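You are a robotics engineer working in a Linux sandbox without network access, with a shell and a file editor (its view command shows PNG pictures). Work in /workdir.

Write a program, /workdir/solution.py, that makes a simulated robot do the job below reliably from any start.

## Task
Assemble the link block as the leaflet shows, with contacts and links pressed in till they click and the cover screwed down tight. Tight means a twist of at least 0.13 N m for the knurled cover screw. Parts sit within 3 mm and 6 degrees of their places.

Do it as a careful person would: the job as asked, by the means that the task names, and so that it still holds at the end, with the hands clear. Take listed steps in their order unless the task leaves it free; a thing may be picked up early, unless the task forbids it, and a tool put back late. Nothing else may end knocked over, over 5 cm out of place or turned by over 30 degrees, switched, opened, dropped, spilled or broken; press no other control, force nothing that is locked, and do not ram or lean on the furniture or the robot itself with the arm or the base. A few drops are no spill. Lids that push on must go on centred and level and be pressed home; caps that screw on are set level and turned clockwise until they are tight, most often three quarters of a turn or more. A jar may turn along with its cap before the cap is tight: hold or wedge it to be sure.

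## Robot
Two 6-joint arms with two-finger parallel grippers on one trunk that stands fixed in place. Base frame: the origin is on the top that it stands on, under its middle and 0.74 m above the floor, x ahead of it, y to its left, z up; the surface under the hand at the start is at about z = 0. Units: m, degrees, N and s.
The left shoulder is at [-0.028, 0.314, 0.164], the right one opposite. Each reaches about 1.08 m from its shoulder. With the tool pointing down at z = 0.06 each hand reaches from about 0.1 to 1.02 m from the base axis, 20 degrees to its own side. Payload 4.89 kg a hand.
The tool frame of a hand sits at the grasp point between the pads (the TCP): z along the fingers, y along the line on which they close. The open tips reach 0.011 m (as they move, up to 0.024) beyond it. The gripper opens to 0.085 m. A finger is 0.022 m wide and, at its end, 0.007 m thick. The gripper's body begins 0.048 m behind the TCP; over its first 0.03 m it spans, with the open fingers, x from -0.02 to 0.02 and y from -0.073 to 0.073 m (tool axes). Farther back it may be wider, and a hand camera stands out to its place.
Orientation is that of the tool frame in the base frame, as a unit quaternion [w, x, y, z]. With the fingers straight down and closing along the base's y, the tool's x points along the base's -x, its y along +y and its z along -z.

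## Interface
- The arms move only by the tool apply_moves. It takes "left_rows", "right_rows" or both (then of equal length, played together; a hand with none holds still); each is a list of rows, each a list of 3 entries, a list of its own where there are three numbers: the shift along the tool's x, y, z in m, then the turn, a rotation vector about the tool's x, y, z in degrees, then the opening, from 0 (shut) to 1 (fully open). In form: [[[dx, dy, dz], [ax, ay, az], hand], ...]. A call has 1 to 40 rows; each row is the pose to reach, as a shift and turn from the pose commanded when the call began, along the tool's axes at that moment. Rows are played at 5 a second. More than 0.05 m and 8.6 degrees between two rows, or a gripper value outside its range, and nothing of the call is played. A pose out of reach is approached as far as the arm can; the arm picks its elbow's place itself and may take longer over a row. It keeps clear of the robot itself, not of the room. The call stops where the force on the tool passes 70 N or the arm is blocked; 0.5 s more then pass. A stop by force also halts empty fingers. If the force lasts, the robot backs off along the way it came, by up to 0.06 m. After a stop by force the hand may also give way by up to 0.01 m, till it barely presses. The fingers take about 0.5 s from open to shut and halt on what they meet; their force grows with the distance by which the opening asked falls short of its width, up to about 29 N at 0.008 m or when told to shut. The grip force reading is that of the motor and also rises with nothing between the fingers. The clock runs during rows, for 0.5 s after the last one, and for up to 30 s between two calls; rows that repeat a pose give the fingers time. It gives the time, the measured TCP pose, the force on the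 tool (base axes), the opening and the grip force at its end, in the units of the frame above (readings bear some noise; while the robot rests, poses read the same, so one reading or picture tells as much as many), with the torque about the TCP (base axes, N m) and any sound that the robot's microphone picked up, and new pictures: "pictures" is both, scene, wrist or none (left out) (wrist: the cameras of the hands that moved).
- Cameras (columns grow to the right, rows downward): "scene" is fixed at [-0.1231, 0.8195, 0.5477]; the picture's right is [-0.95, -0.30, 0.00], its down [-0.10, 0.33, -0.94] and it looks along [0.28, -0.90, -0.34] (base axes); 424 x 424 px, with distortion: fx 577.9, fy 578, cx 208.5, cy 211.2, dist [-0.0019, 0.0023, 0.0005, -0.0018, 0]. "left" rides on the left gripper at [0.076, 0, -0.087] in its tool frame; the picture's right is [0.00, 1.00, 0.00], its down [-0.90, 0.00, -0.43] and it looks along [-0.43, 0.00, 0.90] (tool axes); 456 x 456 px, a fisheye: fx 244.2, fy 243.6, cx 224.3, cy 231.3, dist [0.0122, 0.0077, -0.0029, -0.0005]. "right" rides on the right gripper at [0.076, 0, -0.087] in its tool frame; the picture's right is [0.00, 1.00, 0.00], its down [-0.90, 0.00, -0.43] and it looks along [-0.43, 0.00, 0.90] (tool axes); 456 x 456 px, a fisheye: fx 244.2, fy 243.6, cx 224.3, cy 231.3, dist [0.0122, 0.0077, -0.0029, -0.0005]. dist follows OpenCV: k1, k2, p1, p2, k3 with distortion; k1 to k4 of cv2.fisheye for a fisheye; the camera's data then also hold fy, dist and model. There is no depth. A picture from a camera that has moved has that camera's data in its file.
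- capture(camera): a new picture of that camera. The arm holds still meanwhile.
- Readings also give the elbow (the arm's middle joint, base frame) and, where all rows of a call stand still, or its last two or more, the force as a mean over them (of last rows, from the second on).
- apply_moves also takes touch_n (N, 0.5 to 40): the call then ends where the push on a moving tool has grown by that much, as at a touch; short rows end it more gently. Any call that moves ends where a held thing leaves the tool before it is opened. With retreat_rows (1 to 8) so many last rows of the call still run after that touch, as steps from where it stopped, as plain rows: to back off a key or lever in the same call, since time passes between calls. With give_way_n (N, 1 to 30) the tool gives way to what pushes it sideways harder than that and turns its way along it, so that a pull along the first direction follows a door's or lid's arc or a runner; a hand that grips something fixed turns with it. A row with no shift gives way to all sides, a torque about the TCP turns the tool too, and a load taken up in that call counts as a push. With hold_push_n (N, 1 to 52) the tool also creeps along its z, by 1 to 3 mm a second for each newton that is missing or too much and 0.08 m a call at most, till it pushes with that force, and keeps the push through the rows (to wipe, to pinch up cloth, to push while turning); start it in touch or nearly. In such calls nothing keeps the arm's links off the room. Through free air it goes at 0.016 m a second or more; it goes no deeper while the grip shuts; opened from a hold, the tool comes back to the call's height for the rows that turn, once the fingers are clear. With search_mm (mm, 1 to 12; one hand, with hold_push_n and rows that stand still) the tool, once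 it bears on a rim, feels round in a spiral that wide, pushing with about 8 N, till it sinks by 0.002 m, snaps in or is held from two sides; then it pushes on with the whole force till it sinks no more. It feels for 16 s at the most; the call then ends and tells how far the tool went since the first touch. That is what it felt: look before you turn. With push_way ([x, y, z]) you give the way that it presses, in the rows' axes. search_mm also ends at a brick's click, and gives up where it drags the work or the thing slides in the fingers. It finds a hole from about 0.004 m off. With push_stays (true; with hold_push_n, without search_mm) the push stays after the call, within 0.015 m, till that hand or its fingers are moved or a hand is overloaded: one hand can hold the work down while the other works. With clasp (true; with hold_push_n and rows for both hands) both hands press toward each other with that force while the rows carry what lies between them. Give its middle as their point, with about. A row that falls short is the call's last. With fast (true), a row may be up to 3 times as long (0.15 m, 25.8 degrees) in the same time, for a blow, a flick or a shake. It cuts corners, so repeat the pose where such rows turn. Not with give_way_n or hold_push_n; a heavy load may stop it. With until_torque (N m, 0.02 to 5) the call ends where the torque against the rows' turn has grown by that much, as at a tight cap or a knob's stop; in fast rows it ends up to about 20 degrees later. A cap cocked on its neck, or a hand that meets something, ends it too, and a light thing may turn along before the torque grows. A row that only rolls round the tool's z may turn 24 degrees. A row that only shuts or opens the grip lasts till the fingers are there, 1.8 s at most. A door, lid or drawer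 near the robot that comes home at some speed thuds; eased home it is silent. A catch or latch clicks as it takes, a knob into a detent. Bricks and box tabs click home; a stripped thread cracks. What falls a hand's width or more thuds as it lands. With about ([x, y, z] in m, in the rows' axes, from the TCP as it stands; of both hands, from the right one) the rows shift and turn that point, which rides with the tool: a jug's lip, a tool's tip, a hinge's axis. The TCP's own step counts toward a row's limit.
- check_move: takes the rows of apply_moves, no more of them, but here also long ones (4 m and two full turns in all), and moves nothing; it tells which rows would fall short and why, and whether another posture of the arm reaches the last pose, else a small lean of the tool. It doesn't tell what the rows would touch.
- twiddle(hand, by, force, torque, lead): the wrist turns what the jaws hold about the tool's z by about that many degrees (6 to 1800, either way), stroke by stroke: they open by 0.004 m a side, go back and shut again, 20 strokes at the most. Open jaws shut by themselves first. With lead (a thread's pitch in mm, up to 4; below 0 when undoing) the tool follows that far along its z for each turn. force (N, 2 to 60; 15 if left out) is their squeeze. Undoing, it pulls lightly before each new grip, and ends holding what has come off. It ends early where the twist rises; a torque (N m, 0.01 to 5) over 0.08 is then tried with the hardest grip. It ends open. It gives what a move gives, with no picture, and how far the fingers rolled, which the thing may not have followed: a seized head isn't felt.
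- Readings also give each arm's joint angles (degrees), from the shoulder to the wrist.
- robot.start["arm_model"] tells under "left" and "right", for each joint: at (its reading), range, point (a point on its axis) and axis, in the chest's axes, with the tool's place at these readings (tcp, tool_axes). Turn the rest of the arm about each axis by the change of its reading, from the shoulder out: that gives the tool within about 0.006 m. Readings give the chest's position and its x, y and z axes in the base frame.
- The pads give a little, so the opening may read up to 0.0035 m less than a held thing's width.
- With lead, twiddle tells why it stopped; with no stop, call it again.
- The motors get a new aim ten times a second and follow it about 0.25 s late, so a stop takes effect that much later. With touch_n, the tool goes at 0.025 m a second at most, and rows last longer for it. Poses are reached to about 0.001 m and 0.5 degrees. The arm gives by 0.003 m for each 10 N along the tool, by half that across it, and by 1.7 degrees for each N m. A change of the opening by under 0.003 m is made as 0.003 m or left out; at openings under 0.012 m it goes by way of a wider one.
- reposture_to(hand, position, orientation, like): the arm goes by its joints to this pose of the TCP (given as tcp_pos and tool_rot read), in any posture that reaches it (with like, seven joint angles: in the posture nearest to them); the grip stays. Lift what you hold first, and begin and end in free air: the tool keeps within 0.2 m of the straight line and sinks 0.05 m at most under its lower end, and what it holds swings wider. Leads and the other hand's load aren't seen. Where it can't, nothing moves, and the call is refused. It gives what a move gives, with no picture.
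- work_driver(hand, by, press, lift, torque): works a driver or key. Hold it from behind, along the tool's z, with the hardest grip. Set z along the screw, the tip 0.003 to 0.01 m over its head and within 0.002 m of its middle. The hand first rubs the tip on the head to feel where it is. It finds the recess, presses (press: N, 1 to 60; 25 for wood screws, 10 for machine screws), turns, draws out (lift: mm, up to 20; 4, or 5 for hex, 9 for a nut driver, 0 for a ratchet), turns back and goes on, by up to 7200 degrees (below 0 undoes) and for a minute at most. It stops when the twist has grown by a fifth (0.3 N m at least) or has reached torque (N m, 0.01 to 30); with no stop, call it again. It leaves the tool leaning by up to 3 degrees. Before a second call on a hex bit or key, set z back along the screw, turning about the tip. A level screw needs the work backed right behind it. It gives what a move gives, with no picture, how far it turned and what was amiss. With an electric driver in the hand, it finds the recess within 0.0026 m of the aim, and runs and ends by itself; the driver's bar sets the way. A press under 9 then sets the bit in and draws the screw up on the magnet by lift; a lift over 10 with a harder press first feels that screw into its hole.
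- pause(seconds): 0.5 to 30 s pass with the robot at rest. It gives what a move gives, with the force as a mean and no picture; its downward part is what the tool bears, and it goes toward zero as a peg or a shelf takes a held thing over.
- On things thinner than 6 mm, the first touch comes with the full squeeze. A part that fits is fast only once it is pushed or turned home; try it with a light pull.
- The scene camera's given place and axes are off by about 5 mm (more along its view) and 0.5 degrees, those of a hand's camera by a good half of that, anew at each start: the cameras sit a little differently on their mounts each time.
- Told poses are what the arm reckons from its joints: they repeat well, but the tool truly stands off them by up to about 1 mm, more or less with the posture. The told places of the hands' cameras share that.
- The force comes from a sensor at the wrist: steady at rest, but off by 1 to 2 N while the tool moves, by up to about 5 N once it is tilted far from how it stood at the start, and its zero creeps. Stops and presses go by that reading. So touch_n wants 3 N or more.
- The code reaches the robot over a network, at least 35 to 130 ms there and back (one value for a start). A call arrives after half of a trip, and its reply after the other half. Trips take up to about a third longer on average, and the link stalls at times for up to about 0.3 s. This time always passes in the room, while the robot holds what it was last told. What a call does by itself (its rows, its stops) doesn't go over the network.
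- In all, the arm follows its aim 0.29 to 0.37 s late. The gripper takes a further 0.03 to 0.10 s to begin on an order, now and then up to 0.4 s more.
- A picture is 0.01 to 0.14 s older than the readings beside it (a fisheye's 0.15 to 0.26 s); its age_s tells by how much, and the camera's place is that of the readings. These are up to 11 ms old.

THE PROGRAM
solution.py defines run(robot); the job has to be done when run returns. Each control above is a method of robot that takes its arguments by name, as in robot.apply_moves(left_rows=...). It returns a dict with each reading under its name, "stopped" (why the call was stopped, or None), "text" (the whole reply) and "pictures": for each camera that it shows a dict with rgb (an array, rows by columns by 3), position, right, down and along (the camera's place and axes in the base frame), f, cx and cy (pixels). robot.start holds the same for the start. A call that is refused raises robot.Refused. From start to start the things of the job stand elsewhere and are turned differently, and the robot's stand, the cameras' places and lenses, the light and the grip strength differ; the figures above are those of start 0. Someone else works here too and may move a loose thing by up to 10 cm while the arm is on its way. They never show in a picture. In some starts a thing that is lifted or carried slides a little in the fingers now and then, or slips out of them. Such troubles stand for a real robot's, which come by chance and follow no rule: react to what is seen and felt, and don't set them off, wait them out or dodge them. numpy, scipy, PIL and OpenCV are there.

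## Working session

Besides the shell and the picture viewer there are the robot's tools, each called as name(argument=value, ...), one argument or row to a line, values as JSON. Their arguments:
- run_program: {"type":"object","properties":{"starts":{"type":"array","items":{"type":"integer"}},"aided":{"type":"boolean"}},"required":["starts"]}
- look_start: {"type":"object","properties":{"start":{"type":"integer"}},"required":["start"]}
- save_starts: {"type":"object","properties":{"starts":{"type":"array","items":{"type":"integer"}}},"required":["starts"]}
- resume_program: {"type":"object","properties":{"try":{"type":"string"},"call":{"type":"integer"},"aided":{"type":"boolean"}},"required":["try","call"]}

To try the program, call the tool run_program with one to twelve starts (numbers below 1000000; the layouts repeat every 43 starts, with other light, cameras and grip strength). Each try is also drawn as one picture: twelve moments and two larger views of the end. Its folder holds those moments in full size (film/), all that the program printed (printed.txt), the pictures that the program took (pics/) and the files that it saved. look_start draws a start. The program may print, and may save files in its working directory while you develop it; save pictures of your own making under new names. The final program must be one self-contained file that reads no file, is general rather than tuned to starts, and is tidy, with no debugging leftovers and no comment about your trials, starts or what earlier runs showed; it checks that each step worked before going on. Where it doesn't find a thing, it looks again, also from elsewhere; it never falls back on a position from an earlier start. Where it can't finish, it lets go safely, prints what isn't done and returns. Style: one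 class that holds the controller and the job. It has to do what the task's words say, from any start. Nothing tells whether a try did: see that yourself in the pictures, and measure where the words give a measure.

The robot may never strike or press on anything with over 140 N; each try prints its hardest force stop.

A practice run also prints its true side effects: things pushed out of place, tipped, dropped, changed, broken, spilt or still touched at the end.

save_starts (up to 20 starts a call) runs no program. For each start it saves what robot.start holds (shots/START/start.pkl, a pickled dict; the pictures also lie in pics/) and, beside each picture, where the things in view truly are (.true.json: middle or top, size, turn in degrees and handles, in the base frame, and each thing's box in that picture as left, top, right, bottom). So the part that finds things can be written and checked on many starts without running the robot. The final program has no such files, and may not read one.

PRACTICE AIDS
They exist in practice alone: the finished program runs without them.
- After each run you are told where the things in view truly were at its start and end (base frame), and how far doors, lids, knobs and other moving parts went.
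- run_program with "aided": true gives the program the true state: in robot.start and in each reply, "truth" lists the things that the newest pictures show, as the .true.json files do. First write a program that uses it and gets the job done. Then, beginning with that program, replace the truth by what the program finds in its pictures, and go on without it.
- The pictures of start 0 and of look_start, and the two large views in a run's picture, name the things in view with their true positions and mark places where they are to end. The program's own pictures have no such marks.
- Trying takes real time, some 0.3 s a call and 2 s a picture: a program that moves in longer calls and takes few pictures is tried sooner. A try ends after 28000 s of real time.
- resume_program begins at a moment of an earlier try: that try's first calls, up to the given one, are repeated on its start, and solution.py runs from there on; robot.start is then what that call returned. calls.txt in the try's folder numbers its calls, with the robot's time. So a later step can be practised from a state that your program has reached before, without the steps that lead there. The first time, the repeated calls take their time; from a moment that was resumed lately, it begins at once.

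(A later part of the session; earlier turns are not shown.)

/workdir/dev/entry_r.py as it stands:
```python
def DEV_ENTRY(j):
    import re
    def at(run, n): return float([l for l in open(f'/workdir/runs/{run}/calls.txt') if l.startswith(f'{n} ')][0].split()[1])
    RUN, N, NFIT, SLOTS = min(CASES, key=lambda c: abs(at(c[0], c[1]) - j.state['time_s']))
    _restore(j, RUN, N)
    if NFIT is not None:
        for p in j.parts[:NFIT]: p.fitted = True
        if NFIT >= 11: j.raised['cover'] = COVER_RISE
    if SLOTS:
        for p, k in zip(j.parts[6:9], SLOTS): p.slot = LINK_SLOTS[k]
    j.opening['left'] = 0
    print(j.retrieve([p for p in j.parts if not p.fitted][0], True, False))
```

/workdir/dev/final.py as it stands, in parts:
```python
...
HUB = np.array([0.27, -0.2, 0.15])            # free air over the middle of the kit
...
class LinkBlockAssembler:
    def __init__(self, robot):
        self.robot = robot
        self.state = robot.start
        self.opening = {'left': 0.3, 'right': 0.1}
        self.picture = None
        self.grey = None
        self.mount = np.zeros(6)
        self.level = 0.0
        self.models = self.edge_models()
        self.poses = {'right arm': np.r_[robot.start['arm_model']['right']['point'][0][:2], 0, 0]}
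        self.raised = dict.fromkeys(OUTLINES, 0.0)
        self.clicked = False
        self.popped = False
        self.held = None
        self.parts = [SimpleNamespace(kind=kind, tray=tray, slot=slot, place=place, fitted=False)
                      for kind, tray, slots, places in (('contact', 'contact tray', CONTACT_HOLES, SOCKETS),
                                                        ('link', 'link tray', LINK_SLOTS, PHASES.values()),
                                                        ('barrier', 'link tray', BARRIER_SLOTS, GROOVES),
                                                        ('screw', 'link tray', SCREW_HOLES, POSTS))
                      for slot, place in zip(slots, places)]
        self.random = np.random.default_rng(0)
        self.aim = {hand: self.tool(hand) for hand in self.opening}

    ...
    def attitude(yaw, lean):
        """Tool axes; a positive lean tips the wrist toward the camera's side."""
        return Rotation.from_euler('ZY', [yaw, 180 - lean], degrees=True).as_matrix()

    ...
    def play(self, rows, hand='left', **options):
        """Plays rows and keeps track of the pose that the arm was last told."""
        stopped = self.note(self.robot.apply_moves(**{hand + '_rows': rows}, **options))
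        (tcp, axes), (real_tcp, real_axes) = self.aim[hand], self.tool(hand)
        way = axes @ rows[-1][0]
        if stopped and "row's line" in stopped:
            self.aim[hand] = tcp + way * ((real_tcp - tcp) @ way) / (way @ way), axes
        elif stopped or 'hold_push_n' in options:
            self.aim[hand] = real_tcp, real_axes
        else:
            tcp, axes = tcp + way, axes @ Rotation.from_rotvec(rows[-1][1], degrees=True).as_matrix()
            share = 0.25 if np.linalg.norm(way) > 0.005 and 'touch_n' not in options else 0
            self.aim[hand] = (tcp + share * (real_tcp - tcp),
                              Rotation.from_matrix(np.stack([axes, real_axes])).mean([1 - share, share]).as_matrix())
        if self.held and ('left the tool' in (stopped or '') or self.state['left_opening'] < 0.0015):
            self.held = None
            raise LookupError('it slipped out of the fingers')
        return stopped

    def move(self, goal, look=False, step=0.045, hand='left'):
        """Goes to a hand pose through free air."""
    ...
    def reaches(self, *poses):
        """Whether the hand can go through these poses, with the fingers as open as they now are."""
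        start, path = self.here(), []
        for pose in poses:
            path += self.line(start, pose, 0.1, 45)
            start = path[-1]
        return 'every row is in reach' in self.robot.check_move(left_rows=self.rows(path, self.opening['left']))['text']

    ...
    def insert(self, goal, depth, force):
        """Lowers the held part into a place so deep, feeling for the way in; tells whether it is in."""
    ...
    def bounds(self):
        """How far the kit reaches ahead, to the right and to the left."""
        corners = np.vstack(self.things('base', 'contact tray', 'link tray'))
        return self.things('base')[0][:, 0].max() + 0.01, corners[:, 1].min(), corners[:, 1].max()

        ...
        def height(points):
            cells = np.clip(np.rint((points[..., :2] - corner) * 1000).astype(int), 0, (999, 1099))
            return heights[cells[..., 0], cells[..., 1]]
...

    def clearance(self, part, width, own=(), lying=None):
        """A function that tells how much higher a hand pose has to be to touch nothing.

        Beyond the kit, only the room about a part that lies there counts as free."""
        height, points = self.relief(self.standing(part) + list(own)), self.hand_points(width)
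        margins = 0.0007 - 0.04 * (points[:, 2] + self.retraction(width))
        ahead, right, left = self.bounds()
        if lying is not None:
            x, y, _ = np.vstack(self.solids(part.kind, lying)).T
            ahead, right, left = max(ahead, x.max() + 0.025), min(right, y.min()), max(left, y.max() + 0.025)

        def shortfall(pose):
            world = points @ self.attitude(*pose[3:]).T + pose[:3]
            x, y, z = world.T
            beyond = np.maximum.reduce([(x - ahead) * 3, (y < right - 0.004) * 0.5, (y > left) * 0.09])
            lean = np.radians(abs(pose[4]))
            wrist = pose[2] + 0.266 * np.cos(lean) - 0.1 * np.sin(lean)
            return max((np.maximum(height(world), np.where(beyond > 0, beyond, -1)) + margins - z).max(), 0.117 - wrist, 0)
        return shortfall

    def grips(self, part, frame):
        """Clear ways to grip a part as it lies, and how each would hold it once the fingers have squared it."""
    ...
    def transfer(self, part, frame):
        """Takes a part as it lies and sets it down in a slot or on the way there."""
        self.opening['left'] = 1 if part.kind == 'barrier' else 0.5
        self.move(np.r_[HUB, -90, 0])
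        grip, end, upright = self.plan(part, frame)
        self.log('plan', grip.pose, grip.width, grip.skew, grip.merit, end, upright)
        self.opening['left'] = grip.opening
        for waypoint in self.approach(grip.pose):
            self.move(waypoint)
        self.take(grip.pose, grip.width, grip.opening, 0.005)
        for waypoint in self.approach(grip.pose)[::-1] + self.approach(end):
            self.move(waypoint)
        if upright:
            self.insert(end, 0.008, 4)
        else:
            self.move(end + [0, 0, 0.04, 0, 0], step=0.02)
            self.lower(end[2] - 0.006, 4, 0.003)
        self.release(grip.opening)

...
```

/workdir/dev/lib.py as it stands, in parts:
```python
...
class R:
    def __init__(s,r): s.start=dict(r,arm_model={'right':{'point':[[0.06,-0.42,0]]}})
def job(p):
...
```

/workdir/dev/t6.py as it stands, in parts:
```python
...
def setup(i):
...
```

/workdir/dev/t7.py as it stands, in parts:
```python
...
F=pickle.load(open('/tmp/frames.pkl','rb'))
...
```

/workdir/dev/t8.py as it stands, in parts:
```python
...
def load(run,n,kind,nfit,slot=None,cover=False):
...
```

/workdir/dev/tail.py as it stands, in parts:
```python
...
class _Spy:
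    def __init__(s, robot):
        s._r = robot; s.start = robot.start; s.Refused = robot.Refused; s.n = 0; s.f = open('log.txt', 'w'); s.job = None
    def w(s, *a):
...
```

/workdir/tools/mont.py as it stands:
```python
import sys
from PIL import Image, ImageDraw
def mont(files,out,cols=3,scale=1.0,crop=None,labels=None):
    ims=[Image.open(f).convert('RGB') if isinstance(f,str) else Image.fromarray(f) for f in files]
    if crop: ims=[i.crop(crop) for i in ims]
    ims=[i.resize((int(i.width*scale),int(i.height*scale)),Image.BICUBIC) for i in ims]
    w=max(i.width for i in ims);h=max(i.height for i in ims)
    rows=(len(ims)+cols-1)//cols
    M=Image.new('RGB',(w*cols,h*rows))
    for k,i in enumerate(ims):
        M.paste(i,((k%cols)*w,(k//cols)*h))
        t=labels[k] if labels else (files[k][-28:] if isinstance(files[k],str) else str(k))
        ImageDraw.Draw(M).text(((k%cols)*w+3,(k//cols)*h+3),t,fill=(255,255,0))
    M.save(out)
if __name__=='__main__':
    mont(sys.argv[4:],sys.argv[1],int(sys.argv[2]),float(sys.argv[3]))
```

```bash
cd /workdir; python3 - <<'E'
s=open('dev/final.py').read()
def rep(a,b,n=1):
    global s
    assert s.count(a)==n,(a,s.count(a))
    s=s.replace(a,b)
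rep("elif stopped or 'hold_push_n' in options:","elif stopped or 'hold_push_n' in options or 'out of reach' in self.state['text']:")
rep("        self.move(np.r_[HUB, -90, 0])\n","        self.move(np.r_[HUB, -45, 0])\n")
rep('''        """Whether the hand can go through these poses, with the fingers as open as they now are."""''','''        """Whether the hand can go through these poses, all within half a turn, with the fingers as they now are."""''')
open('dev/final.py','w').write(s)
E
(cat dev/final.py dev/tail.py dev/entry_r.py; echo "CASES=[('034_start26',516,11,None),('034_start24',415,12,None)]") > solution.py; grep -c twiddle runs/034_start24/log.txt
```

```text
3
```

resume_program(
  try="034_start26",
  call=516,
  aided=true,
)

```text
start 26: the program ran to its end; ended at 1114 s after 104 calls; force stops 0; side effects: none; picture: runs/038_start26/film.png
truly, at the start (base frame, m): blue contact base middle [0.34, -0.248, 0.036], turned -95.0 degrees; white phase barrier middle [0.292, -0.382, 0.027], turned -89.0 degrees; white phase barrier middle [0.292, -0.424, 0.027], turned -89.0 degrees; amber clear cover middle [0.226, -0.247, 0.032], turned -86.0 degrees; heavy fork contact middle [0.126, -0.031, 0.024], turned -46.0 degrees; heavy fork contact middle [0.134, -0.096, 0.024], turned -104.0 degrees; heavy fork contact middle [0.185, -0.023, 0.024], turned -72.0 degrees; heavy fork contact middle [0.194, -0.089, 0.024], turned -55.0 degrees; heavy fork contact middle [0.245, -0.015, 0.024], turned -61.0 degrees; heavy fork contact middle [0.253, -0.081, 0.024], turned -41.0 degrees; red blade link middle [0.19, -0.429, 0.023], turned -89.0 degrees; yellow blade link middle [0.191, -0.475, 0.023], turned -89.0 degrees; blue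 blade link middle [0.19, -0.383, 0.023], turned -89.0 degrees; knurled cover screw middle [0.267, -0.472, 0.018], turned 41.0 degrees; knurled cover screw middle [0.321, -0.471, 0.018], turned 61.0 degrees; black pressure gauge middle [0.354, 0.137, 0.041], turned -68.0 degrees
truly, at the end (base frame, m): blue contact base middle [0.336, -0.246, 0.036], turned -99.0 degrees; amber clear cover middle [0.35, -0.246, 0.079], turned -87.0 degrees; knurled cover screw middle [0.289, -0.472, 0.018], turned 105.0 degrees; knurled cover screw middle [0.343, -0.473, 0.018], turned 55.0 degrees; green kit board middle [0.269, -0.427, 0.008], turned -92.0 degrees; link block leaflet middle [0.603, -0.267, 0.133], turned -88.0 degrees; green kit board middle [0.226, -0.247, 0.011], turned -86.0 degrees
False
```

```bash
cd /workdir; python3 dev/rec.py '038_*'; tail -3 runs/038_start26/log.txt | cut -c1-200
```

```text
== 038_start26
    #11 locate screw at [ 331. -466.   28.] err [-1.  1. -1.] tilt 179/180 az -14 1.25
    #17 plan [ 331. -467.   35.  -58.   30.] -> [238. -65.  29.   7. -41.] w,skew,merit,up 0.006 0. 0.2966 0. checks 5
    #42 locate screw at [233. -65.  26.] err [-1.  0. -1.] tilt 89/90 az -173 0.91
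    #45 plan [230. -65.  22.   7.  35.] -> [ 295. -474.   24.   90.  -50.] w,skew,merit,up 0.02 0. 0.9303 1. checks 2
    ! #59 t1016.5 insert<transfer<retrieve [ 302.2 -475.6   28.2] F [-2.4 -0.3  1. ] o 0.0201 32.3  ['the left forearm leant on something, up to 79 N', 'stopped in row 3 (left hand): the arm was blocked (forearm on something outside)
       insert [ 7. -2.  4.] search 0.
    #73 locate screw at [ 302. -471.   28.] err [-1.  1. -1.] tilt 2/0 az 66 1.78
    #75 plan [ 301. -471.   23.  -91.   10.] -> [ 295. -472.   17.  -90.    9.] w,skew,merit,up 0.02 0. 0.9842 1. checks 1
       insert [-6.  0.  0.] search 0.
    #104 locate screw at [ 289. -472.   18.] err [-2.  1. -1.] tilt 2/0 az -75 1.44
#103 check every row is in reach
#104 t1114.0 move<travel<look_at [ 396.6 -467.4  109.3] F [-1.   0.   0.2] o 0. 24.5  
   >> locate [ 0.287  -0.4765] [ 0.2874 -0.4708  0.0057] [ 0.0077 -0.0296  0.9995] [0.7075 0.7065 0.0155] 1.4451
```

```bash
cd /workdir; python3 - <<'E'
import pickle,numpy as np
s=pickle.load(open('shots/26/start.pkl','rb'))
m=s['arm_model']['left']
for k in m: print(k,np.round(m[k],3).tolist())
print(s['chest position'] if 'chest position' in s else [k for k in s])
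E
sed -n '/#56 /,/#61 /p' runs/038_start26/log.txt | cut -c1-420
```

```text
at [41.33, 8.19, 0.0, 84.61, 92.82, 89.95, 41.42]
range [[-170.0, 170.0], [-95.0, 112.0], [0.0, 0.0], [2.0, 164.0], [-66.0, 273.0], [-170.0, 170.0], [-175.0, 175.0]]
point [[0.06, 0.42, 0.0], [-0.031, 0.316, 0.0], [-0.031, 0.316, 0.0], [0.101, 0.375, 0.421], [0.395, 0.116, 0.402], [0.311, 0.021, 0.402], [0.386, -0.045, 0.302]]
axis [[0.0, 0.0, -1.0], [0.66, 0.751, 0.0], [0.0, 0.0, 0.0], [0.66, 0.751, 0.0], [-0.66, -0.751, 0.0], [0.751, -0.66, 0.0], [0.0, 0.001, 1.0]]
#56 t1010.5 move<transfer<retrieve [ 295.6 -473.7  150.3] F [-2.3  0.2  0.4] o 0.0201 32.9  
#57 t1012.6 move<insert<transfer [ 295.3 -474.1   46.1] F [-1.7  0.1  1.2] o 0.0201 33.1  
#58 t1014.6 feel<lower<insert [ 295.1 -474.3   34. ] F [-1.7  0.2  0.6] o 0.0201 33. {'touch_n': 4} ['the left forearm leant on something, up to 24 N', "stopped in row 7 (left hand): TOUCH"]
#59 t1016.5 insert<transfer<retrieve [ 302.2 -475.6   28.2] F [-2.4 -0.3  1. ] o 0.0201 32.3 {'hold_push_n': 9, 'search_mm': 6, 'push_way': [-0.7661968002174766, 0.003757865532377669, 0.6425950060365714]} ['the left forearm leant on something, up to 79 N', 'stopped in row 3 (left hand): the arm was blocked (forearm on something outside); the commanded pose is now the measured one']
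   >> insert [ 0.0068 -0.0015  0.0039  0.3152  0.4984] 0. 0.
#60 t1017.8 fingers<release<transfer [ 301.8 -475.4   28.9] F [-2.3 -0.1  1.1] o 0.0303 0.1  ['the left forearm leant on something, up to 8 N']
#61 t1020.1 move<rise<retrieve [ 301.1 -474.7  149.6] F [-2.3  0.2  0.4] o 0.0303 0.2  ['the left forearm leant on something, up to 8 N']Traceback (most recent call last):
  File "<stdin>", line 4, in <module>
    return _wrapfunc(a, 'round', decimals=decimals, out=out)
    return _wrapit(obj, method, *args, **kwds)
    result = getattr(arr, method)(*args, **kwds)
numpy._core._exceptions._UFuncOutputCastingError: Cannot cast ufunc 'multiply' output from dtype('float64') to dtype('bool') with casting rule 'same_kind'
```

```bash
cd /workdir; python3 - <<'E'
import pickle,numpy as np
s=pickle.load(open('shots/26/start.pkl','rb'))
m=s['arm_model']['left']; print(m['tcp'], m['point'][5])
s=open('dev/final.py').read()
def rep(a,b,n=1):
    global s
    assert s.count(a)==n,(a,s.count(a))
    s=s.replace(a,b)
rep("""            lean = np.radians(abs(pose[4]))
            wrist = pose[2] + 0.266 * np.cos(lean) - 0.1 * np.sin(lean)
            return max((np.maximum(height(world), np.where(beyond > 0, beyond, -1)) + margins - z).max(), 0.117 - wrist, 0)
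""","""            floor = np.maximum(height(world), np.where(beyond > 0, beyond, -1))
            return max((floor + margins - z).max(), tallest - self.forearm_height(pose), 0)
""")
rep("""        ahead, right, left = self.bounds()
        if lying is not None:""","""        tallest = max(0.075, 0.048 + self.raised['cover'])
        ahead, right, left = self.bounds()
        if lying is not None:""")
rep("""    def clearance(self, part""","""    def forearm_height(self, pose):
        \"\"\"How low the forearm's end comes; it dips when the wrist leans toward the shoulder.\"\"\"
        along = self.attitude(*pose[3:])[:, 2]
        wrist = pose[:3] - 0.266 * along
        outward = wrist[:2] - self.shoulders['left']
        return wrist[2] - 0.1 * np.sin(np.arctan2(along[:2] @ outward / np.linalg.norm(outward), -along[2])) - 0.06

    def clearance(self, part""")
rep("""        self.poses = {'right arm': np.r_[robot.start['arm_model']['right']['point'][0][:2], 0, 0]}
""","""        self.shoulders = {hand: robot.start['arm_model'][hand]['point'][0][:2] for hand in self.opening}
        self.poses = {'right arm': np.r_[self.shoulders['right'], 0, 0]}
""")
open('dev/final.py','w').write(s)
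t=open('dev/lib.py').read()
t=t.replace("arm_model={'right':{'point':[[0.06,-0.42,0]]}}","arm_model={'right':{'point':[[0.06,-0.42,0]]},'left':{'point':[[0.06,0.42,0]]}}")
open('dev/lib.py','w').write(t)
t=open('dev/tail.py').read()
t=t.replace("s._r = robot; s.start = robot.start;","s._r = robot; s.start = dict({'arm_model': {'right': {'point': [[0.06, -0.42, 0]]}, 'left': {'point': [[0.06, 0.42, 0]]}}}, **robot.start);")
open('dev/tail.py','w').write(t)
E
time python3 dev/t7.py; grep -c 'leant' runs/0*/log.txt | grep -v ':0'
```

```text
[0.386, -0.0455, 0.1596] [0.311, 0.0208, 0.4016]
0 cont t90 UP   w16 s0 m0.53 pick 25 -161 -50 end 23 -223 41 0s         1 cont t18 UP   w16 s0 m0.82 pick 29 -3 -10 end 26 -13 3 0s             
2 cont t90 rest w13 s0 m0.99 pick 19 -77 -5 end 20 -163 -5 0s           3 scre t90 rest w24 s0 m0.74 pick 22 68 -25 end 22 -73 -25 1s           
4 scre t60 rest w24 s-22 m0.10 pick 21 -78 25 end 21 107 -14 1s         5 link t0 UP   w14 s0 m0.99 pick 20 -185 -5 end 19 -186 -4 0s           
6 link t90 rest w64 s0 m0.72 pick -2 -97 20 end 14 17 21 1s             7 barr t0 UP   w76 s0 m1.00 pick 14 85 0 end 12 85 -4 0s                
9 cont t90 UP   w16 s0 m0.53 pick 23 -158 35 end 31 -186 -50 0s         10 cont t90 UP   w16 s0 m0.39 pick 24 -75 -45 end 24 -6 45 0s           
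11 cont t90 rest w40 s22 m0.18 pick 17 59 15 end 22 -96 17 1s           12 scre t60 rest w20 s-22 m0.58 pick 21 -215 -25 end 25 -186 -50 1s     
13 scre t180 rest w20 s0 m0.24 pick 7 0 40 end 25 -6 -50 2s             14 link t90 rest w64 s0 m0.97 pick 13 91 -5 end 12 -6 -5 1s             
15 link t50 rest w64 s0 m0.89 pick 18 -84 35 end 14 -186 -12 0s         16 barr t3 UP   w76 s0 m0.99 pick 7 -84 -5 end 7 -83 4 0s               
18 cont t90 UP   w13 s0 m0.55 pick 25 -20 35 end 28 -104 -50 0s         19 cont t90 UP   w16 s0 m0.72 pick 20 -7 35 end 36 -14 -50 0s           
20 cont t90 rest w13 s0 m1.00 pick 19 -106 -5 end 20 -14 -5 0s          21 scre t90 rest w24 s0 m0.74 pick 22 -61 15 end 22 -104 -30 1s         
22 scre t90 rest w20 s22 m-0.07 pick 7 -64 35 end 23 -194 34 1s         23 link t90 rest w64 s0 m0.98 pick 13 84 -5 end 13 -14 -5 1s            
24 link t90 rest w64 s0 m0.97 pick 14 -82 15 end 13 -14 14 1s           25 barr t90 rest w76 s0 m0.97 pick 7 107 0 end 7 76 1 1s                
27 cont t90 rest w16 s0 m0.98 pick 18 -16 -5 end 18 87 -6 2s            28 cont t90 UP   w16 s0 m0.57 pick 24 -65 -45 end 24 57 45 0s           
29 cont t90 rest w40 s0 m0.79 pick 17 -61 -10 end 16 -3 -10 1s          30 scre t0 UP   w20 s0 m0.90 pick 28 -87 20 end 20 -101 20 1s           
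31 scre t90 NONE 2s                                                     32 link t121 UP   w24 s0 m0.90 pick 15 -100 45 end 28 79 -45 0s         
33 link t90 rest w64 s0 m0.99 pick 13 -92 5 end 12 -3 3 1s              34 barr t4 UP   w76 s0 m1.00 pick 12 78 -5 end 12 79 -6 0s              
36 cont t90 rest w13 s0 m0.99 pick 20 -56 -10 end 26 -6 -31 1s          37 cont t90 rest w40 s0 m0.79 pick 15 20 0 end 16 -96 1 1s              
38 cont t90 rest w13 s0 m0.98 pick 20 -86 5 end 20 -96 5 2s             39 scre t90 rest w20 s22 m0.51 pick 6 -94 25 end 22 -186 26 1s          
40 scre t180 NONE 1s                                                    41 link t176 rest w64 s22 m0.24 pick 19 -171 -40 end 20 -6 45 1s        
42 link t90 NONE 0s                                                     43 barr t25 UP   w3 s0 m0.35 pick 43 -11 5 end 37 -13 0 0s              
45 cont t0 UP   w16 s0 m0.99 pick 29 18 -5 end 29 36 -4 0s              46 cont t90 rest w16 s0 m0.97 pick 18 -205 10 end 19 -204 10 0s         
47 cont t90 rest w16 s0 m1.00 pick 17 -34 -5 end 18 -204 -5 0s          48 scre t90 rest w20 s0 m0.99 pick 21 -102 15 end 21 -204 16 1s         
49 scre t90 UP   w20 s0 m0.80 pick 22 113 -40 end 23 -60 45 0s          50 link t90 UP   w24 s0 m0.90 pick 19 -90 45 end 27 90 -46 0s           
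51 link t90 rest w64 s22 m0.61 pick 12 -113 10 end 12 -204 10 1s        52 barr t90 rest w76 s22 m0.62 pick 5 -68 0 end 6 -114 -0 1s            
runs/038_start26/log.txt:4
real	0m17.347s
user	0m33.166s
sys	0m0.256s
```

```bash
cd /workdir; python3 - <<'E'
import sys; sys.path.insert(0,'/workdir/dev')
from t7 import *
ims=[]
for i in (31,40,42):
    c,ps,j,part=setup(i); print(i,c['truth']['centre'],F[i][0][:,2],j.poses['link tray'],j.bounds(),len(j.grips(part,F[i])))
    ims.append(ps[0]['pic']['rgb'][:280])
mont(ims,'/workdir/v/a.png',3,1.0)
E
```

```text
31 [0.722, -0.371, 0.01] [0.87 0.5  0.  ] [  0.29  -0.43  -0.   -11.17] (np.float64(0.4136043179720416), np.float64(-0.513881637109041), np.float64(0.02190372500122917)) 309
40 [0.271, -0.529, 0.012] [0.58 0.37 0.72] [  0.27  -0.43  -0.   -12.83] (np.float64(0.37686836847369376), np.float64(-0.5225946141800925), np.float64(0.028780265703509)) 3
42 [0.175, -0.517, 0.007] [-0.12  0.99  0.01] [  0.27  -0.43   0.   -12.8 ] (np.float64(0.37686836847369376), np.float64(-0.5232116398764015), np.float64(0.028780265703509)) 0
```

View /workdir/v/a.png

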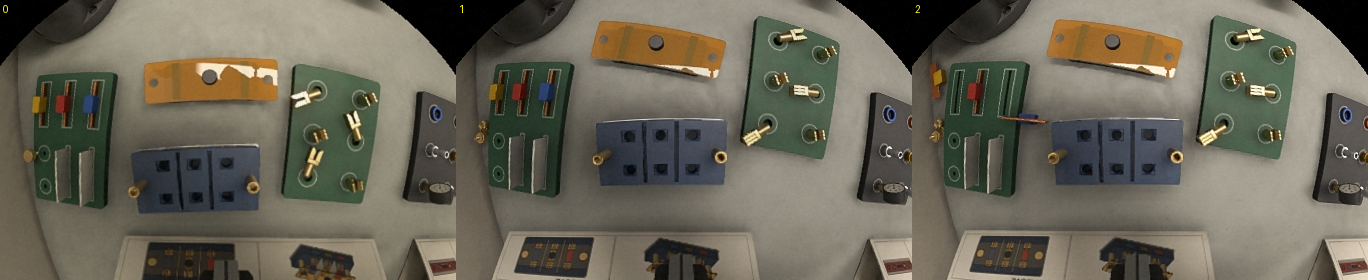

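```bash
cd /workdir; cat dev/final.py dev/tail.py > solution.py; cat dev/sum.py
```

```text
"""compact summary of runs: final true errors, and notable log lines"""
import sys,glob,re,pickle,numpy as np
def rot(a): c,s=np.cos(np.radians(a)),np.sin(np.radians(a)); return np.array([[c,-s],[s,c]])
for pat in sys.argv[1:]:
  for d in sorted(glob.glob(f'/workdir/runs/{pat}')):
    L=open(d+'/log.txt').read().split('\n'); print('==',d.split('/')[-1],'|',open(d+'/printed.txt').read().strip().replace('\n',' | ').replace(' needs another go','').replace('it slipped out of the fingers','slip')[-400:])
    fs=sorted(glob.glob(d+'/p_*.pkl')); last={}; tilts=[]
    for f in fs:
        p=pickle.load(open(f,'rb')); T=p['r'].get('truth')
        if not T: continue
        b=[t for t in T if t['name']=='blue contact base']
        if not b: continue
        b=b[0]; by=b['yaw']+90
        if 'barrier_offsets' in p['who'] or 1:
          for t in T:
            k=t['name'].split()[-1]
            if k in('contact','link','barrier','cover','screw') and t is not b:
                q=(np.array(t['centre'][:2])-b['centre'][:2])@rot(by)*1e3
                if abs(q[0])<45 and abs(q[1])<85 and t['centre'][2]<0.085:
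                    key=(k,round(q[0]/22),round(q[1]/10)); last[key]=(q.round(0),round(t['centre'][2]*1e3),t['tilt'],0 if k=='screw' else round((t['yaw']-b['yaw']+90)%180-90),int(f[-7:-4]))
    want={'contact':31,'link':50,'barrier':46,'cover':79,'screw':74}; bad=[]; n=0
    nlast=int(fs[-1][-7:-4])
    for key,(q,z,t,y,i) in last.items():
        if i<nlast-60 and key[0]!='contact': continue
        n+=1
        if abs(z-want[key[0]])>1 or t>2 or abs(y)>2: bad.append(f'{key[0]}@{q} z{z} t{t} y{y} #{i}')
    print('  parts',n,'odd',bad)
    T='\n'.join(L)
    print('  press',[round(float(x)*1e3,1) for x in re.findall(r'>> press (\S+)',T)])
    print('  barr',[re.sub(r'np.float64|[()]','',re.sub(r'-?0\.0\d+|-?\d\.\d+e-\d+',lambda m:str(round(float(m[0])*1e3,1)),x)) for x in re.findall(r'>> barriers (.*)',T)])
    print('  search',len(re.findall('search_mm',T)),'pop',len(re.findall('heard.*pop',T)),'short',re.findall(r'(#\d+) t.*out of reach',T),'minshare',min([float(x) for x in re.findall(r'>> confirm .*\] (\S+)',T)] or [0]),'locate',re.findall(r'>> locate .*\] (\S+)',T))
```

run_program(
  starts=[28,29,30,31,32,33,34,35],
  aided=true,
)

```text
start 28: the program ran to its end; ended at 902 s after 335 calls; force stops 0; side effects: none; picture: runs/039_start28/film.png
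truly, at the start (base frame, m): blue contact base middle [0.367, -0.219, 0.036], turned -108.0 degrees; white phase barrier middle [0.306, -0.397, 0.027], turned -101.0 degrees; white phase barrier middle [0.298, -0.438, 0.027], turned -101.0 degrees; amber clear cover middle [0.181, -0.241, 0.032], turned -76.0 degrees; heavy fork contact middle [0.223, 0.038, 0.024], turned -54.0 degrees; heavy fork contact middle [0.222, -0.028, 0.024], turned -112.0 degrees; heavy fork contact middle [0.283, 0.037, 0.024], turned -80.0 degrees; heavy fork contact middle [0.282, -0.029, 0.024], turned -63.0 degrees; heavy fork contact middle [0.343, 0.036, 0.024], turned -69.0 degrees; heavy fork contact middle [0.342, -0.03, 0.024], turned -49.0 degrees; red blade link middle [0.197, -0.422, 0.023], turned -101.0 degrees; yellow blade link middle [0.188, -0.467, 0.023], turned -101.0 degrees; blue blade link middle [0.206, -0.376, 0.023], turned -101.0 degrees; knurled cover screw middle [0.263, -0.48, 0.018], turned 28.0 degrees; knurled cover screw middle [0.316, -0.49, 0.018], turned 49.0 degrees; link block leaflet middle [0.562, -0.174, 0.133], turned -88.0 degrees
truly, at the end (base frame, m): blue contact base middle [0.367, -0.218, 0.036], turned -108.0 degrees; white phase barrier middle [0.373, -0.199, 0.046], turned -108.0 degrees; white phase barrier middle [0.361, -0.237, 0.046], turned -108.0 degrees; amber clear cover middle [0.367, -0.218, 0.079], turned -108.0 degrees; heavy fork contact middle [0.334, -0.25, 0.031], turned -108.0 degrees; heavy fork contact middle [0.346, -0.212, 0.031], turned -108.0 degrees; heavy fork contact middle [0.359, -0.174, 0.031], turned -108.0 degrees; red blade link middle [0.379, -0.18, 0.05], turned -108.0 degrees; yellow blade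 link middle [0.367, -0.218, 0.05], turned -108.0 degrees; blue blade link middle [0.355, -0.257, 0.05], turned -108.0 degrees; knurled cover screw middle [0.389, -0.152, 0.074], turned 5.0 degrees; knurled cover screw middle [0.346, -0.285, 0.074], turned 29.0 degrees; link block leaflet middle [0.562, -0.174, 0.133], turned -88.0 degrees; green kit board middle [0.181, -0.241, 0.011], turned -76.0 degrees; green kit board middle [0.284, 0.005, 0.008], turned -91.0 degrees; green kit board middle [0.282, -0.433, 0.008], turned -101.0 degrees
The link block is assembled.

start 29: the program ran to its end; ended at 925 s after 336 calls; force stops 0; side effects: none; picture: runs/039_start29/film.png
truly, at the start (base frame, m): blue contact base middle [0.374, -0.222, 0.036], turned -86.0 degrees; white phase barrier middle [0.378, -0.371, 0.027], turned -87.0 degrees; white phase barrier middle [0.38, -0.413, 0.027], turned -87.0 degrees; amber clear cover middle [0.23, -0.237, 0.032], turned -106.0 degrees; heavy fork contact middle [0.214, -0.011, 0.024], turned -38.0 degrees; heavy fork contact middle [0.231, -0.075, 0.024], turned -97.0 degrees; heavy fork contact middle [0.272, 0.004, 0.024], turned -65.0 degrees; heavy fork contact middle [0.289, -0.06, 0.024], turned -48.0 degrees; heavy fork contact middle [0.33, 0.019, 0.024], turned -54.0 degrees; heavy fork contact middle [0.347, -0.045, 0.024], turned -34.0 degrees; red blade link middle [0.279, -0.423, 0.023], turned -87.0 degrees; yellow blade link middle [0.281, -0.469, 0.023], turned -87.0 degrees; blue blade link middle [0.276, -0.377, 0.023], turned -87.0 degrees; knurled cover screw middle [0.357, -0.462, 0.018], turned 43.0 degrees; knurled cover screw middle [0.411, -0.459, 0.018],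 turned 64.0 degrees; green kit board middle [0.332, -0.42, 0.008], turned -87.0 degrees
truly, at the end (base frame, m): blue contact base middle [0.373, -0.22, 0.036], turned -88.0 degrees; white phase barrier middle [0.373, -0.2, 0.046], turned -88.0 degrees; white phase barrier middle [0.374, -0.24, 0.046], turned -88.0 degrees; amber clear cover middle [0.373, -0.221, 0.079], turned -88.0 degrees; heavy fork contact middle [0.353, -0.261, 0.031], turned -88.0 degrees; heavy fork contact middle [0.351, -0.221, 0.031], turned -88.0 degrees; heavy fork contact middle [0.35, -0.181, 0.031], turned -88.0 degrees; heavy fork contact middle [0.394, -0.179, 0.031], turned -88.0 degrees; red blade link middle [0.372, -0.18, 0.05], turned -88.0 degrees; yellow blade link middle [0.373, -0.22, 0.05], turned -88.0 degrees; blue blade link middle [0.375, -0.26, 0.05], turned -88.0 degrees; knurled cover screw middle [0.371, -0.15, 0.074], turned 25.0 degrees; knurled cover screw middle [0.376, -0.29, 0.074], turned -14.0 degrees; link block leaflet middle [0.58, -0.176, 0.133], turned -98.0 degrees; green kit board middle [0.23, -0.237, 0.011], turned -106.0 degrees; green kit board middle [0.28, -0.028, 0.008], turned -75.0 degrees
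A contact needs another go: it slipped out of the fingers.
The link block is assembled.

start 30: the program ran to its end; ended at 884 s after 319 calls; force stops 0; side effects: none; picture: runs/039_start30/film.png
truly, at the start (base frame, m): blue contact base middle [0.366, -0.22, 0.036], turned -94.0 degrees; white phase barrier middle [0.367, -0.401, 0.027], turned -99.0 degrees; white phase barrier middle [0.361, -0.443, 0.027], turned -99.0 degrees; amber clear cover middle [0.252, -0.207, 0.032], turned -94.0 degrees; heavy fork contact middle [0.21, 0.011, 0.024], turned -52.0 degrees; heavy fork contact middle [0.21, -0.055, 0.024], turned -111.0 degrees; heavy fork contact middle [0.27, 0.011, 0.024], turned -79.0 degrees; heavy fork contact middle [0.27, -0.055, 0.024], turned -62.0 degrees; heavy fork contact middle [0.33, 0.012, 0.024], turned -68.0 degrees; heavy fork contact middle [0.33, -0.054, 0.024], turned -48.0 degrees; red blade link middle [0.259, -0.431, 0.023], turned -99.0 degrees; yellow blade link middle [0.252, -0.477, 0.023], turned -99.0 degrees; blue blade link middle [0.266, -0.386, 0.023], turned -99.0 degrees; knurled cover screw middle [0.328, -0.486, 0.018], turned 31.0 degrees; knurled cover screw middle [0.381, -0.495, 0.018], turned 52.0 degrees; link block leaflet middle [0.599, -0.188, 0.133], turned -86.0 degrees
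truly, at the end (base frame, m): blue contact base middle [0.363, -0.219, 0.036], turned -95.0 degrees; white phase barrier middle [0.365, -0.199, 0.046], turned -94.0 degrees; white phase barrier middle [0.361, -0.239, 0.046], turned -95.0 degrees; amber clear cover middle [0.363, -0.219, 0.079], turned -95.0 degrees; heavy fork contact middle [0.338, -0.257, 0.031], turned -95.0 degrees; heavy fork contact middle [0.341, -0.217, 0.031], turned -95.0 degrees; heavy fork contact middle [0.345, -0.177, 0.031], turned -95.0 degrees; heavy fork contact middle [0.388, -0.181, 0.031], turned -95.0 degrees; red blade link middle [0.366, -0.179, 0.05], turned -95.0 degrees; yellow blade link middle [0.363, -0.219, 0.05], turned -94.0 degrees; blue blade link middle [0.36, -0.259, 0.05], turned -95.0 degrees; knurled cover screw middle [0.369, -0.149, 0.074], turned 23.0 degrees; knurled cover screw middle [0.358, -0.289, 0.074], turned -14.0 degrees; green kit board middle [0.252, -0.207, 0.011], turned -94.0 degrees; link block leaflet middle [0.599, -0.188, 0.133], turned -86.0 degrees; green kit board middle [0.268, -0.022, 0.008], turned -89.0 degrees
The link block is assembled.

start 31: the program ran to its end; ended at 901 s after 347 calls; force stops 0; side effects: none; picture: runs/039_start31/film.png
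truly, at the start (base frame, m): blue contact base middle [0.383, -0.22, 0.036], turned -92.0 degrees; white phase barrier middle [0.291, -0.374, 0.027], turned -76.0 degrees; white phase barrier middle [0.3, -0.415, 0.027], turned -76.0 degrees; amber clear cover middle [0.195, -0.232, 0.032], turned -61.0 degrees; heavy fork contact middle [0.259, 0.006, 0.024], turned -60.0 degrees; heavy fork contact middle [0.251, -0.059, 0.024], turned -119.0 degrees; heavy fork contact middle [0.319, -0.001, 0.024], turned -87.0 degrees; heavy fork contact middle [0.31, -0.067, 0.024], turned -69.0 degrees; heavy fork contact middle [0.378, -0.009, 0.024], turned -76.0 degrees; heavy fork contact middle [0.37, -0.074, 0.024], turned -56.0 degrees; red blade link middle [0.202, -0.443, 0.023], turned -76.0 degrees; yellow blade link middle [0.213, -0.488, 0.023], turned -76.0 degrees; blue blade link middle [0.191, -0.398, 0.023], turned -76.0 degrees; knurled cover screw middle [0.287, -0.468, 0.018], turned 53.0 degrees; knurled cover screw middle [0.339, -0.455, 0.018], turned 74.0 degrees; green kit board middle [0.255, -0.43, 0.008], turned -76.0 degrees
truly, at the end (base frame, m): blue contact base middle [0.383, -0.221, 0.036], turned -92.0 degrees; white phase barrier middle [0.384, -0.201, 0.046], turned -92.0 degrees; white phase barrier middle [0.383, -0.24, 0.046], turned -91.0 degrees; amber clear cover middle [0.383, -0.221, 0.079], turned -92.0 degrees; heavy fork contact middle [0.36, -0.26, 0.031], turned -91.0 degrees; heavy fork contact middle [0.361, -0.22, 0.031], turned -92.0 degrees; heavy fork contact middle [0.363, -0.18, 0.031], turned -92.0 degrees; red blade link middle [0.385, -0.181, 0.05], turned -92.0 degrees; yellow blade link middle [0.383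, -0.221, 0.05], turned -91.0 degrees; blue blade link middle [0.382, -0.26, 0.05], turned -92.0 degrees; knurled cover screw middle [0.385, -0.151, 0.074], turned 4.0 degrees; knurled cover screw middle [0.381, -0.29, 0.074], turned 49.0 degrees; link block leaflet middle [0.588, -0.261, 0.133], turned -87.0 degrees; green kit board middle [0.195, -0.232, 0.011], turned -61.0 degrees; green kit board middle [0.315, -0.034, 0.008], turned -97.0 degrees; green kit board middle [0.28, -0.431, 0.008], turned -77.0 degrees
The link block is assembled.

start 32: the program ran to its end; ended at 863 s after 328 calls; force stops 0; side effects: none; picture: runs/039_start32/film.png
truly, at the start (base frame, m): blue contact base middle [0.326, -0.237, 0.036], turned -95.0 degrees; white phase barrier middle [0.311, -0.386, 0.027], turned -100.0 degrees; white phase barrier middle [0.304, -0.428, 0.027], turned -100.0 degrees; amber clear cover middle [0.182, -0.227, 0.032], turned -93.0 degrees; heavy fork contact middle [0.22, -0.019, 0.024], turned -41.0 degrees; heavy fork contact middle [0.233, -0.084, 0.024], turned -100.0 degrees; heavy fork contact middle [0.279, -0.007, 0.024], turned -68.0 degrees; heavy fork contact middle [0.292, -0.071, 0.024], turned -51.0 degrees; heavy fork contact middle [0.337, 0.005, 0.024], turned -57.0 degrees; heavy fork contact middle [0.351, -0.059, 0.024], turned -37.0 degrees; red blade link middle [0.203, -0.414, 0.023], turned -100.0 degrees; yellow blade link middle [0.195, -0.46, 0.023], turned -100.0 degrees; blue blade link middle [0.21, -0.369, 0.023], turned -100.0 degrees; knurled cover screw middle [0.27, -0.471, 0.018], turned 30.0 degrees; knurled cover screw middle [0.323, -0.48, 0.018], turned 51.0 degrees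; link block leaflet middle [0.593, -0.206, 0.133], turned -89.0 degrees
truly, at the end (base frame, m): blue contact base middle [0.325, -0.237, 0.036], turned -95.0 degrees; white phase barrier middle [0.327, -0.217, 0.046], turned -95.0 degrees; white phase barrier middle [0.324, -0.257, 0.046], turned -95.0 degrees; amber clear cover middle [0.325, -0.238, 0.079], turned -95.0 degrees; heavy fork contact middle [0.3, -0.275, 0.031], turned -95.0 degrees; heavy fork contact middle [0.303, -0.235, 0.031], turned -95.0 degrees; heavy fork contact middle [0.307, -0.196, 0.031], turned -95.0 degrees; red blade link middle [0.329, -0.197, 0.05], turned -95.0 degrees; yellow blade link middle [0.325, -0.237, 0.05], turned -95.0 degrees; blue blade link middle [0.322, -0.277, 0.05], turned -95.0 degrees; knurled cover screw middle [0.331, -0.167, 0.074], turned 26.0 degrees; knurled cover screw middle [0.32, -0.307, 0.074], turned 38.0 degrees; link block leaflet middle [0.593, -0.206, 0.133], turned -89.0 degrees; green kit board middle [0.286, -0.038, 0.008], turned -78.0 degrees; green kit board middle [0.182, -0.227, 0.011], turned -93.0 degrees; green kit board middle [0.28, -0.423, 0.008], turned -100.0 degrees
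The link block is assembled.

start 33: the program ran to its end; ended at 905 s after 323 calls; force stops 0; side effects: none; picture: runs/039_start33/film.png
truly, at the start (base frame, m): blue contact base middle [0.328, -0.225, 0.036], turned -99.0 degrees; white phase barrier middle [0.318, -0.374, 0.027], turned -94.0 degrees; white phase barrier middle [0.315, -0.415, 0.027], turned -94.0 degrees; amber clear cover middle [0.196, -0.233, 0.032], turned -73.0 degrees; heavy fork contact middle [0.26, 0.039, 0.024], turned -78.0 degrees; heavy fork contact middle [0.233, -0.021, 0.024], turned -136.0 degrees; heavy fork contact middle [0.315, 0.014, 0.024], turned -104.0 degrees; heavy fork contact middle [0.287, -0.046, 0.024], turned -87.0 degrees; heavy fork contact middle [0.369, -0.011, 0.024], turned -93.0 degrees; heavy fork contact middle [0.342, -0.071, 0.024], turned -73.0 degrees; red blade link middle [0.213, -0.412, 0.023], turned -94.0 degrees; yellow blade link middle [0.209, -0.457, 0.023], turned -94.0 degrees; blue blade link middle [0.216, -0.366, 0.023], turned -94.0 degrees; knurled cover screw middle [0.285, -0.461, 0.018], turned 35.0 degrees; knurled cover screw middle [0.339, -0.466, 0.018], turned 56.0 degrees; green kit board middle [0.266, -0.416, 0.008], turned -94.0 degrees
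truly, at the end (base frame, m): blue contact base middle [0.327, -0.226, 0.036], turned -99.0 degrees; white phase barrier middle [0.33, -0.206, 0.046], turned -99.0 degrees; white phase barrier middle [0.324, -0.246, 0.046], turned -99.0 degrees; amber clear cover middle [0.327, -0.226, 0.079], turned -99.0 degrees; heavy fork contact middle [0.299, -0.262, 0.031], turned -99.0 degrees; heavy fork contact middle [0.305, -0.223, 0.031], turned -99.0 degrees; heavy fork contact middle [0.311, -0.183, 0.031], turned -99.0 degrees; red blade link middle [0.333, -0.187, 0.05], turned -99.0 degrees; yellow blade link middle [0.327, -0.226, 0.05], turned -99.0 degrees; blue blade link middle [0.321, -0.266, 0.05], turned -99.0 degrees; knurled cover screw middle [0.338, -0.157, 0.074], turned 12.0 degrees; knurled cover screw middle [0.316, -0.295, 0.074], turned 25.0 degrees; green kit board middle [0.196, -0.233, 0.011], turned -73.0 degrees; link block leaflet middle [0.593, -0.294, 0.133], turned -89.0 degrees; green kit board middle [0.307, -0.016, 0.008], turned -115.0 degrees; green kit board middle [0.279, -0.416, 0.008], turned -95.0 degrees
The link block is assembled.

start 34: the program ran to its end; ended at 901 s after 315 calls; force stops 0; side effects: none; picture: runs/039_start34/film.png
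truly, at the start (base frame, m): blue contact base middle [0.358, -0.234, 0.036], turned -104.0 degrees; white phase barrier middle [0.381, -0.401, 0.027], turned -95.0 degrees; white phase barrier middle [0.377, -0.443, 0.027], turned -95.0 degrees; amber clear cover middle [0.177, -0.246, 0.032], turned -72.0 degrees; heavy fork contact middle [0.268, 0.034, 0.024], turned -62.0 degrees; heavy fork contact middle [0.257, -0.031, 0.024], turned -121.0 degrees; heavy fork contact middle [0.327, 0.025, 0.024], turned -89.0 degrees; heavy fork contact middle [0.317, -0.041, 0.024], turned -72.0 degrees; heavy fork contact middle [0.387, 0.015, 0.024], turned -78.0 degrees; heavy fork contact middle [0.376, -0.05, 0.024], turned -58.0 degrees; red blade link middle [0.275, -0.438, 0.023], turned -95.0 degrees; yellow blade link middle [0.271, -0.484, 0.023], turned -95.0 degrees; blue blade link middle [0.28, -0.392, 0.023], turned -95.0 degrees; knurled cover screw middle [0.347, -0.489, 0.018], turned 34.0 degrees; knurled cover screw middle [0.401, -0.494, 0.018], turned 55.0 degrees; link block leaflet middle [0.563, -0.159, 0.133], turned -94.0 degrees
truly, at the end (base frame, m): blue contact base middle [0.358, -0.231, 0.036], turned -103.0 degrees; white phase barrier middle [0.363, -0.212, 0.046], turned -104.0 degrees; white phase barrier middle [0.353, -0.251, 0.046], turned -103.0 degrees; amber clear cover middle [0.358, -0.231, 0.079], turned -103.0 degrees; heavy fork contact middle [0.327, -0.265, 0.031], turned -103.0 degrees; heavy fork contact middle [0.336, -0.226, 0.031], turned -104.0 degrees; heavy fork contact middle [0.346, -0.187, 0.031], turned -103.0 degrees; red blade link middle [0.367, -0.192, 0.05], turned -103.0 degrees; yellow blade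 link middle [0.358, -0.231, 0.05], turned -103.0 degrees; blue blade link middle [0.349, -0.27, 0.05], turned -103.0 degrees; knurled cover screw middle [0.374, -0.163, 0.074], turned 7.0 degrees; knurled cover screw middle [0.342, -0.299, 0.074], turned 31.0 degrees; link block leaflet middle [0.563, -0.159, 0.133], turned -94.0 degrees; green kit board middle [0.177, -0.246, 0.011], turned -72.0 degrees; green kit board middle [0.325, -0.007, 0.008], turned -99.0 degrees; green kit board middle [0.333, -0.444, 0.008], turned -95.0 degrees
The link block is assembled.

start 35: the program ran to its end; ended at 868 s after 308 calls; force stops 0; side effects: none; picture: runs/039_start35/film.png
truly, at the start (base frame, m): blue contact base middle [0.345, -0.245, 0.036], turned -90.0 degrees; white phase barrier middle [0.376, -0.379, 0.027], turned -81.0 degrees; white phase barrier middle [0.382, -0.421, 0.027], turned -81.0 degrees; amber clear cover middle [0.192, -0.208, 0.032], turned -80.0 degrees; heavy fork contact middle [0.167, 0.018, 0.024], turned -64.0 degrees; heavy fork contact middle [0.155, -0.047, 0.024], turned -122.0 degrees; heavy fork contact middle [0.226, 0.006, 0.024], turned -90.0 degrees; heavy fork contact middle [0.214, -0.058, 0.024], turned -73.0 degrees; heavy fork contact middle [0.285, -0.005, 0.024], turned -79.0 degrees; heavy fork contact middle [0.273, -0.07, 0.024], turned -59.0 degrees; red blade link middle [0.282, -0.441, 0.023], turned -81.0 degrees; yellow blade link middle [0.289, -0.486, 0.023], turned -81.0 degrees; blue blade link middle [0.275, -0.395, 0.023], turned -81.0 degrees; knurled cover screw middle [0.364, -0.472, 0.018], turned 49.0 degrees; knurled cover screw middle [0.417, -0.464, 0.018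], turned 70.0 degrees; green kit board middle [0.335, -0.432, 0.008], turned -81.0 degrees
truly, at the end (base frame, m): blue contact base middle [0.34, -0.243, 0.036], turned -89.0 degrees; white phase barrier middle [0.34, -0.223, 0.046], turned -89.0 degrees; white phase barrier middle [0.341, -0.263, 0.046], turned -89.0 degrees; amber clear cover middle [0.34, -0.243, 0.079], turned -89.0 degrees; heavy fork contact middle [0.319, -0.283, 0.031], turned -89.0 degrees; heavy fork contact middle [0.318, -0.243, 0.031], turned -89.0 degrees; heavy fork contact middle [0.317, -0.203, 0.031], turned -90.0 degrees; red blade link middle [0.339, -0.203, 0.05], turned -89.0 degrees; yellow blade link middle [0.34, -0.243, 0.05], turned -89.0 degrees; blue blade link middle [0.341, -0.283, 0.05], turned -89.0 degrees; knurled cover screw middle [0.339, -0.173, 0.074], turned 26.0 degrees; knurled cover screw middle [0.342, -0.313, 0.074], turned 34.0 degrees; link block leaflet middle [0.57, -0.288, 0.133], turned -88.0 degrees; green kit board middle [0.192, -0.208, 0.011], turned -80.0 degrees; green kit board middle [0.219, -0.026, 0.008], turned -101.0 degrees; green kit board middle [0.335, -0.432, 0.008], turned -81.0 degrees
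The link block is assembled.
```

```bash
cd /workdir; python3 dev/sum.py '039_*'; grep -h twiddle runs/039_start28/log.txt | cut -c1-420; grep -h -i "leant\|crack\|strip" runs/039*/log.txt | cut -c1-200
```

```text
== 039_start28 | The link block is assembled.
  parts 14 odd ['screw@[  1. -70.] z80 t0 y0 #322']
  press [0.3, 0.1, 0.4, 0.3, 0.5, 0.3, 0.8, 1.3, 0.9, 0.5, 0.3, 0.4, 0.2]
  barr ['[0.1, None]', '[0.3, 4.1]', '[0.3, -0.1]']
  search 7 pop 0 short [] minshare 0.3118 locate []
== 039_start29 | A contact: slip. | The link block is assembled.
  parts 14 odd ['screw@[ -0. -70.] z80 t0 y0 #323']
  press [0.4, -0.4, -0.3, 0.5, 0.3, 0.1, 0.5, 1.0, 0.5, 0.8, 0.7, 0.5, 0.2]
  barr ['[-0.3, None]', '[-0.5, 3.9]', '[-0.3, 0.1]']
  search 5 pop 0 short [] minshare 0.3609 locate ['0.8005']
== 039_start30 | The link block is assembled.
  parts 14 odd ['screw@[  1. -70.] z80 t0 y0 #306']
  press [0.1, -0.3, -0.2, 0.2, 0.3, -0.3, 1.1, 0.2, 0.4, 0.3, 0.2, -0.4, -0.2]
  barr ['[0.5, None]', '[0.3, 3.1]', '[0.5, 0.1]']
  search 5 pop 0 short [] minshare 0.2727 locate []
== 039_start31 | The link block is assembled.
  parts 14 odd ['screw@[  0. -70.] z80 t0 y0 #334']
  press [1.1, 0.9, 0.5, 1.0, 1.0, 0.9, 1.1, 1.3, 1.5, 0.9, 0.9, 0.8, 0.7]
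  barr ['[0.3, None]', '[0.3, -0.1]']
  search 5 pop 0 short [] minshare 0.2849 locate []
== 039_start32 | The link block is assembled.
  parts 14 odd ['screw@[ -1. -70.] z80 t0 y0 #315']
  press [0.5, 0.6, 0.7, 0.7, 0.6, 0.8, 1.6, 1.6, 1.1, 1.2, 1.4, 0.7, 0.5]
  barr ['[0.1, None]', '[0.1, 2.7]', '[0.1, -0.1]']
  search 3 pop 0 short [] minshare 0.3041 locate []
== 039_start33 | The link block is assembled.
  parts 14 odd ['screw@[ -0. -70.] z80 t0 y0 #310']
  press [1.0, 0.6, 0.6, 1.2, 0.7, 0.6, 0.9, 1.6, 1.0, 1.3, 1.3, 0.8, 0.8]
  barr ['[0.5, None]', '[0.5, -0.3]']
  search 9 pop 0 short [] minshare 0.45 locate []
== 039_start34 | The link block is assembled.
  parts 14 odd ['screw@[ -0. -70.] z80 t0 y0 #302']
  press [0.8, 0.8, 0.7, 1.1, 0.5, 1.0, 1.8, 1.5, 1.4, 0.8, 0.9, 0.7, 0.6]
  barr ['[0.1, None]', '[0.3, -0.1]']
  search 9 pop 0 short [] minshare 0.3217 locate []
== 039_start35 | The link block is assembled.
  parts 14 odd ['screw@[  1. -71.] z80 t0 y0 #295']
  press [0.4, -0.5, -0.2, 0.9, 0.3, 0.2, 1.3, 1.0, 0.5, 0.5, 0.5, -0.0, 0.3]
  barr ['[0.3, None]', '[0.3, -0.3]']
  search 3 pop 0 short [] minshare 0.3206 locate []
#298 t590.6 twiddle<<genexpr><secure_screw [ 388.4 -152.4   80.1] F [-0.7  0.9  0.3] o 0.029 0.2 {'hand': 'left', 'by': 900, 'force': 15, 'lead': 1.0, 'torque': 0.17} ['fingers rolled: 900.0', 'strokes: 6']
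#299 t650.3 twiddle<<genexpr><secure_screw [ 388.8 -151.6   77.4] F [0.  0.5 0.7] o 0.029 0.1 {'hand': 'left', 'by': 900, 'force': 15, 'lead': 1.0, 'torque': 0.17} ['fingers rolled: 900.0', 'strokes: 6']
#300 t692.2 twiddle<<genexpr><secure_screw [ 388.7 -151.3   76.2] F [-0.3  0.2  0.6] o 0.029 0.1 {'hand': 'left', 'by': 900, 'force': 15, 'lead': 1.0, 'torque': 0.17} ['fingers rolled: 361.0', 'strokes: 5', 'stopped: the twist at the wrist rose to the torque asked for']
#326 t786.5 twiddle<<genexpr><secure_screw [ 345.6 -284.5   78.8] F [-0.7  0.4  0.2] o 0.029 0. {'hand': 'left', 'by': 900, 'force': 15, 'lead': 1.0, 'torque': 0.17} ['fingers rolled: 900.0', 'strokes: 6']
#327 t845.1 twiddle<<genexpr><secure_screw [ 346.2 -284.    77. ] F [-0.4  0.4 -0.2] o 0.029 0.1 {'hand': 'left', 'by': 900, 'force': 15, 'lead': 1.0, 'torque': 0.17} ['fingers rolled: 900.0', 'strokes: 6']
#328 t887.4 twiddle<<genexpr><secure_screw [ 345.4 -284.5   75.9] F [-1.1  0.2 -0.3] o 0.029 0.1 {'hand': 'left', 'by': 900, 'force': 15, 'lead': 1.0, 'torque': 0.17} ['fingers rolled: 371.0', 'strokes: 5', 'stopped: the twist at the wrist rose to the torque asked for']
```

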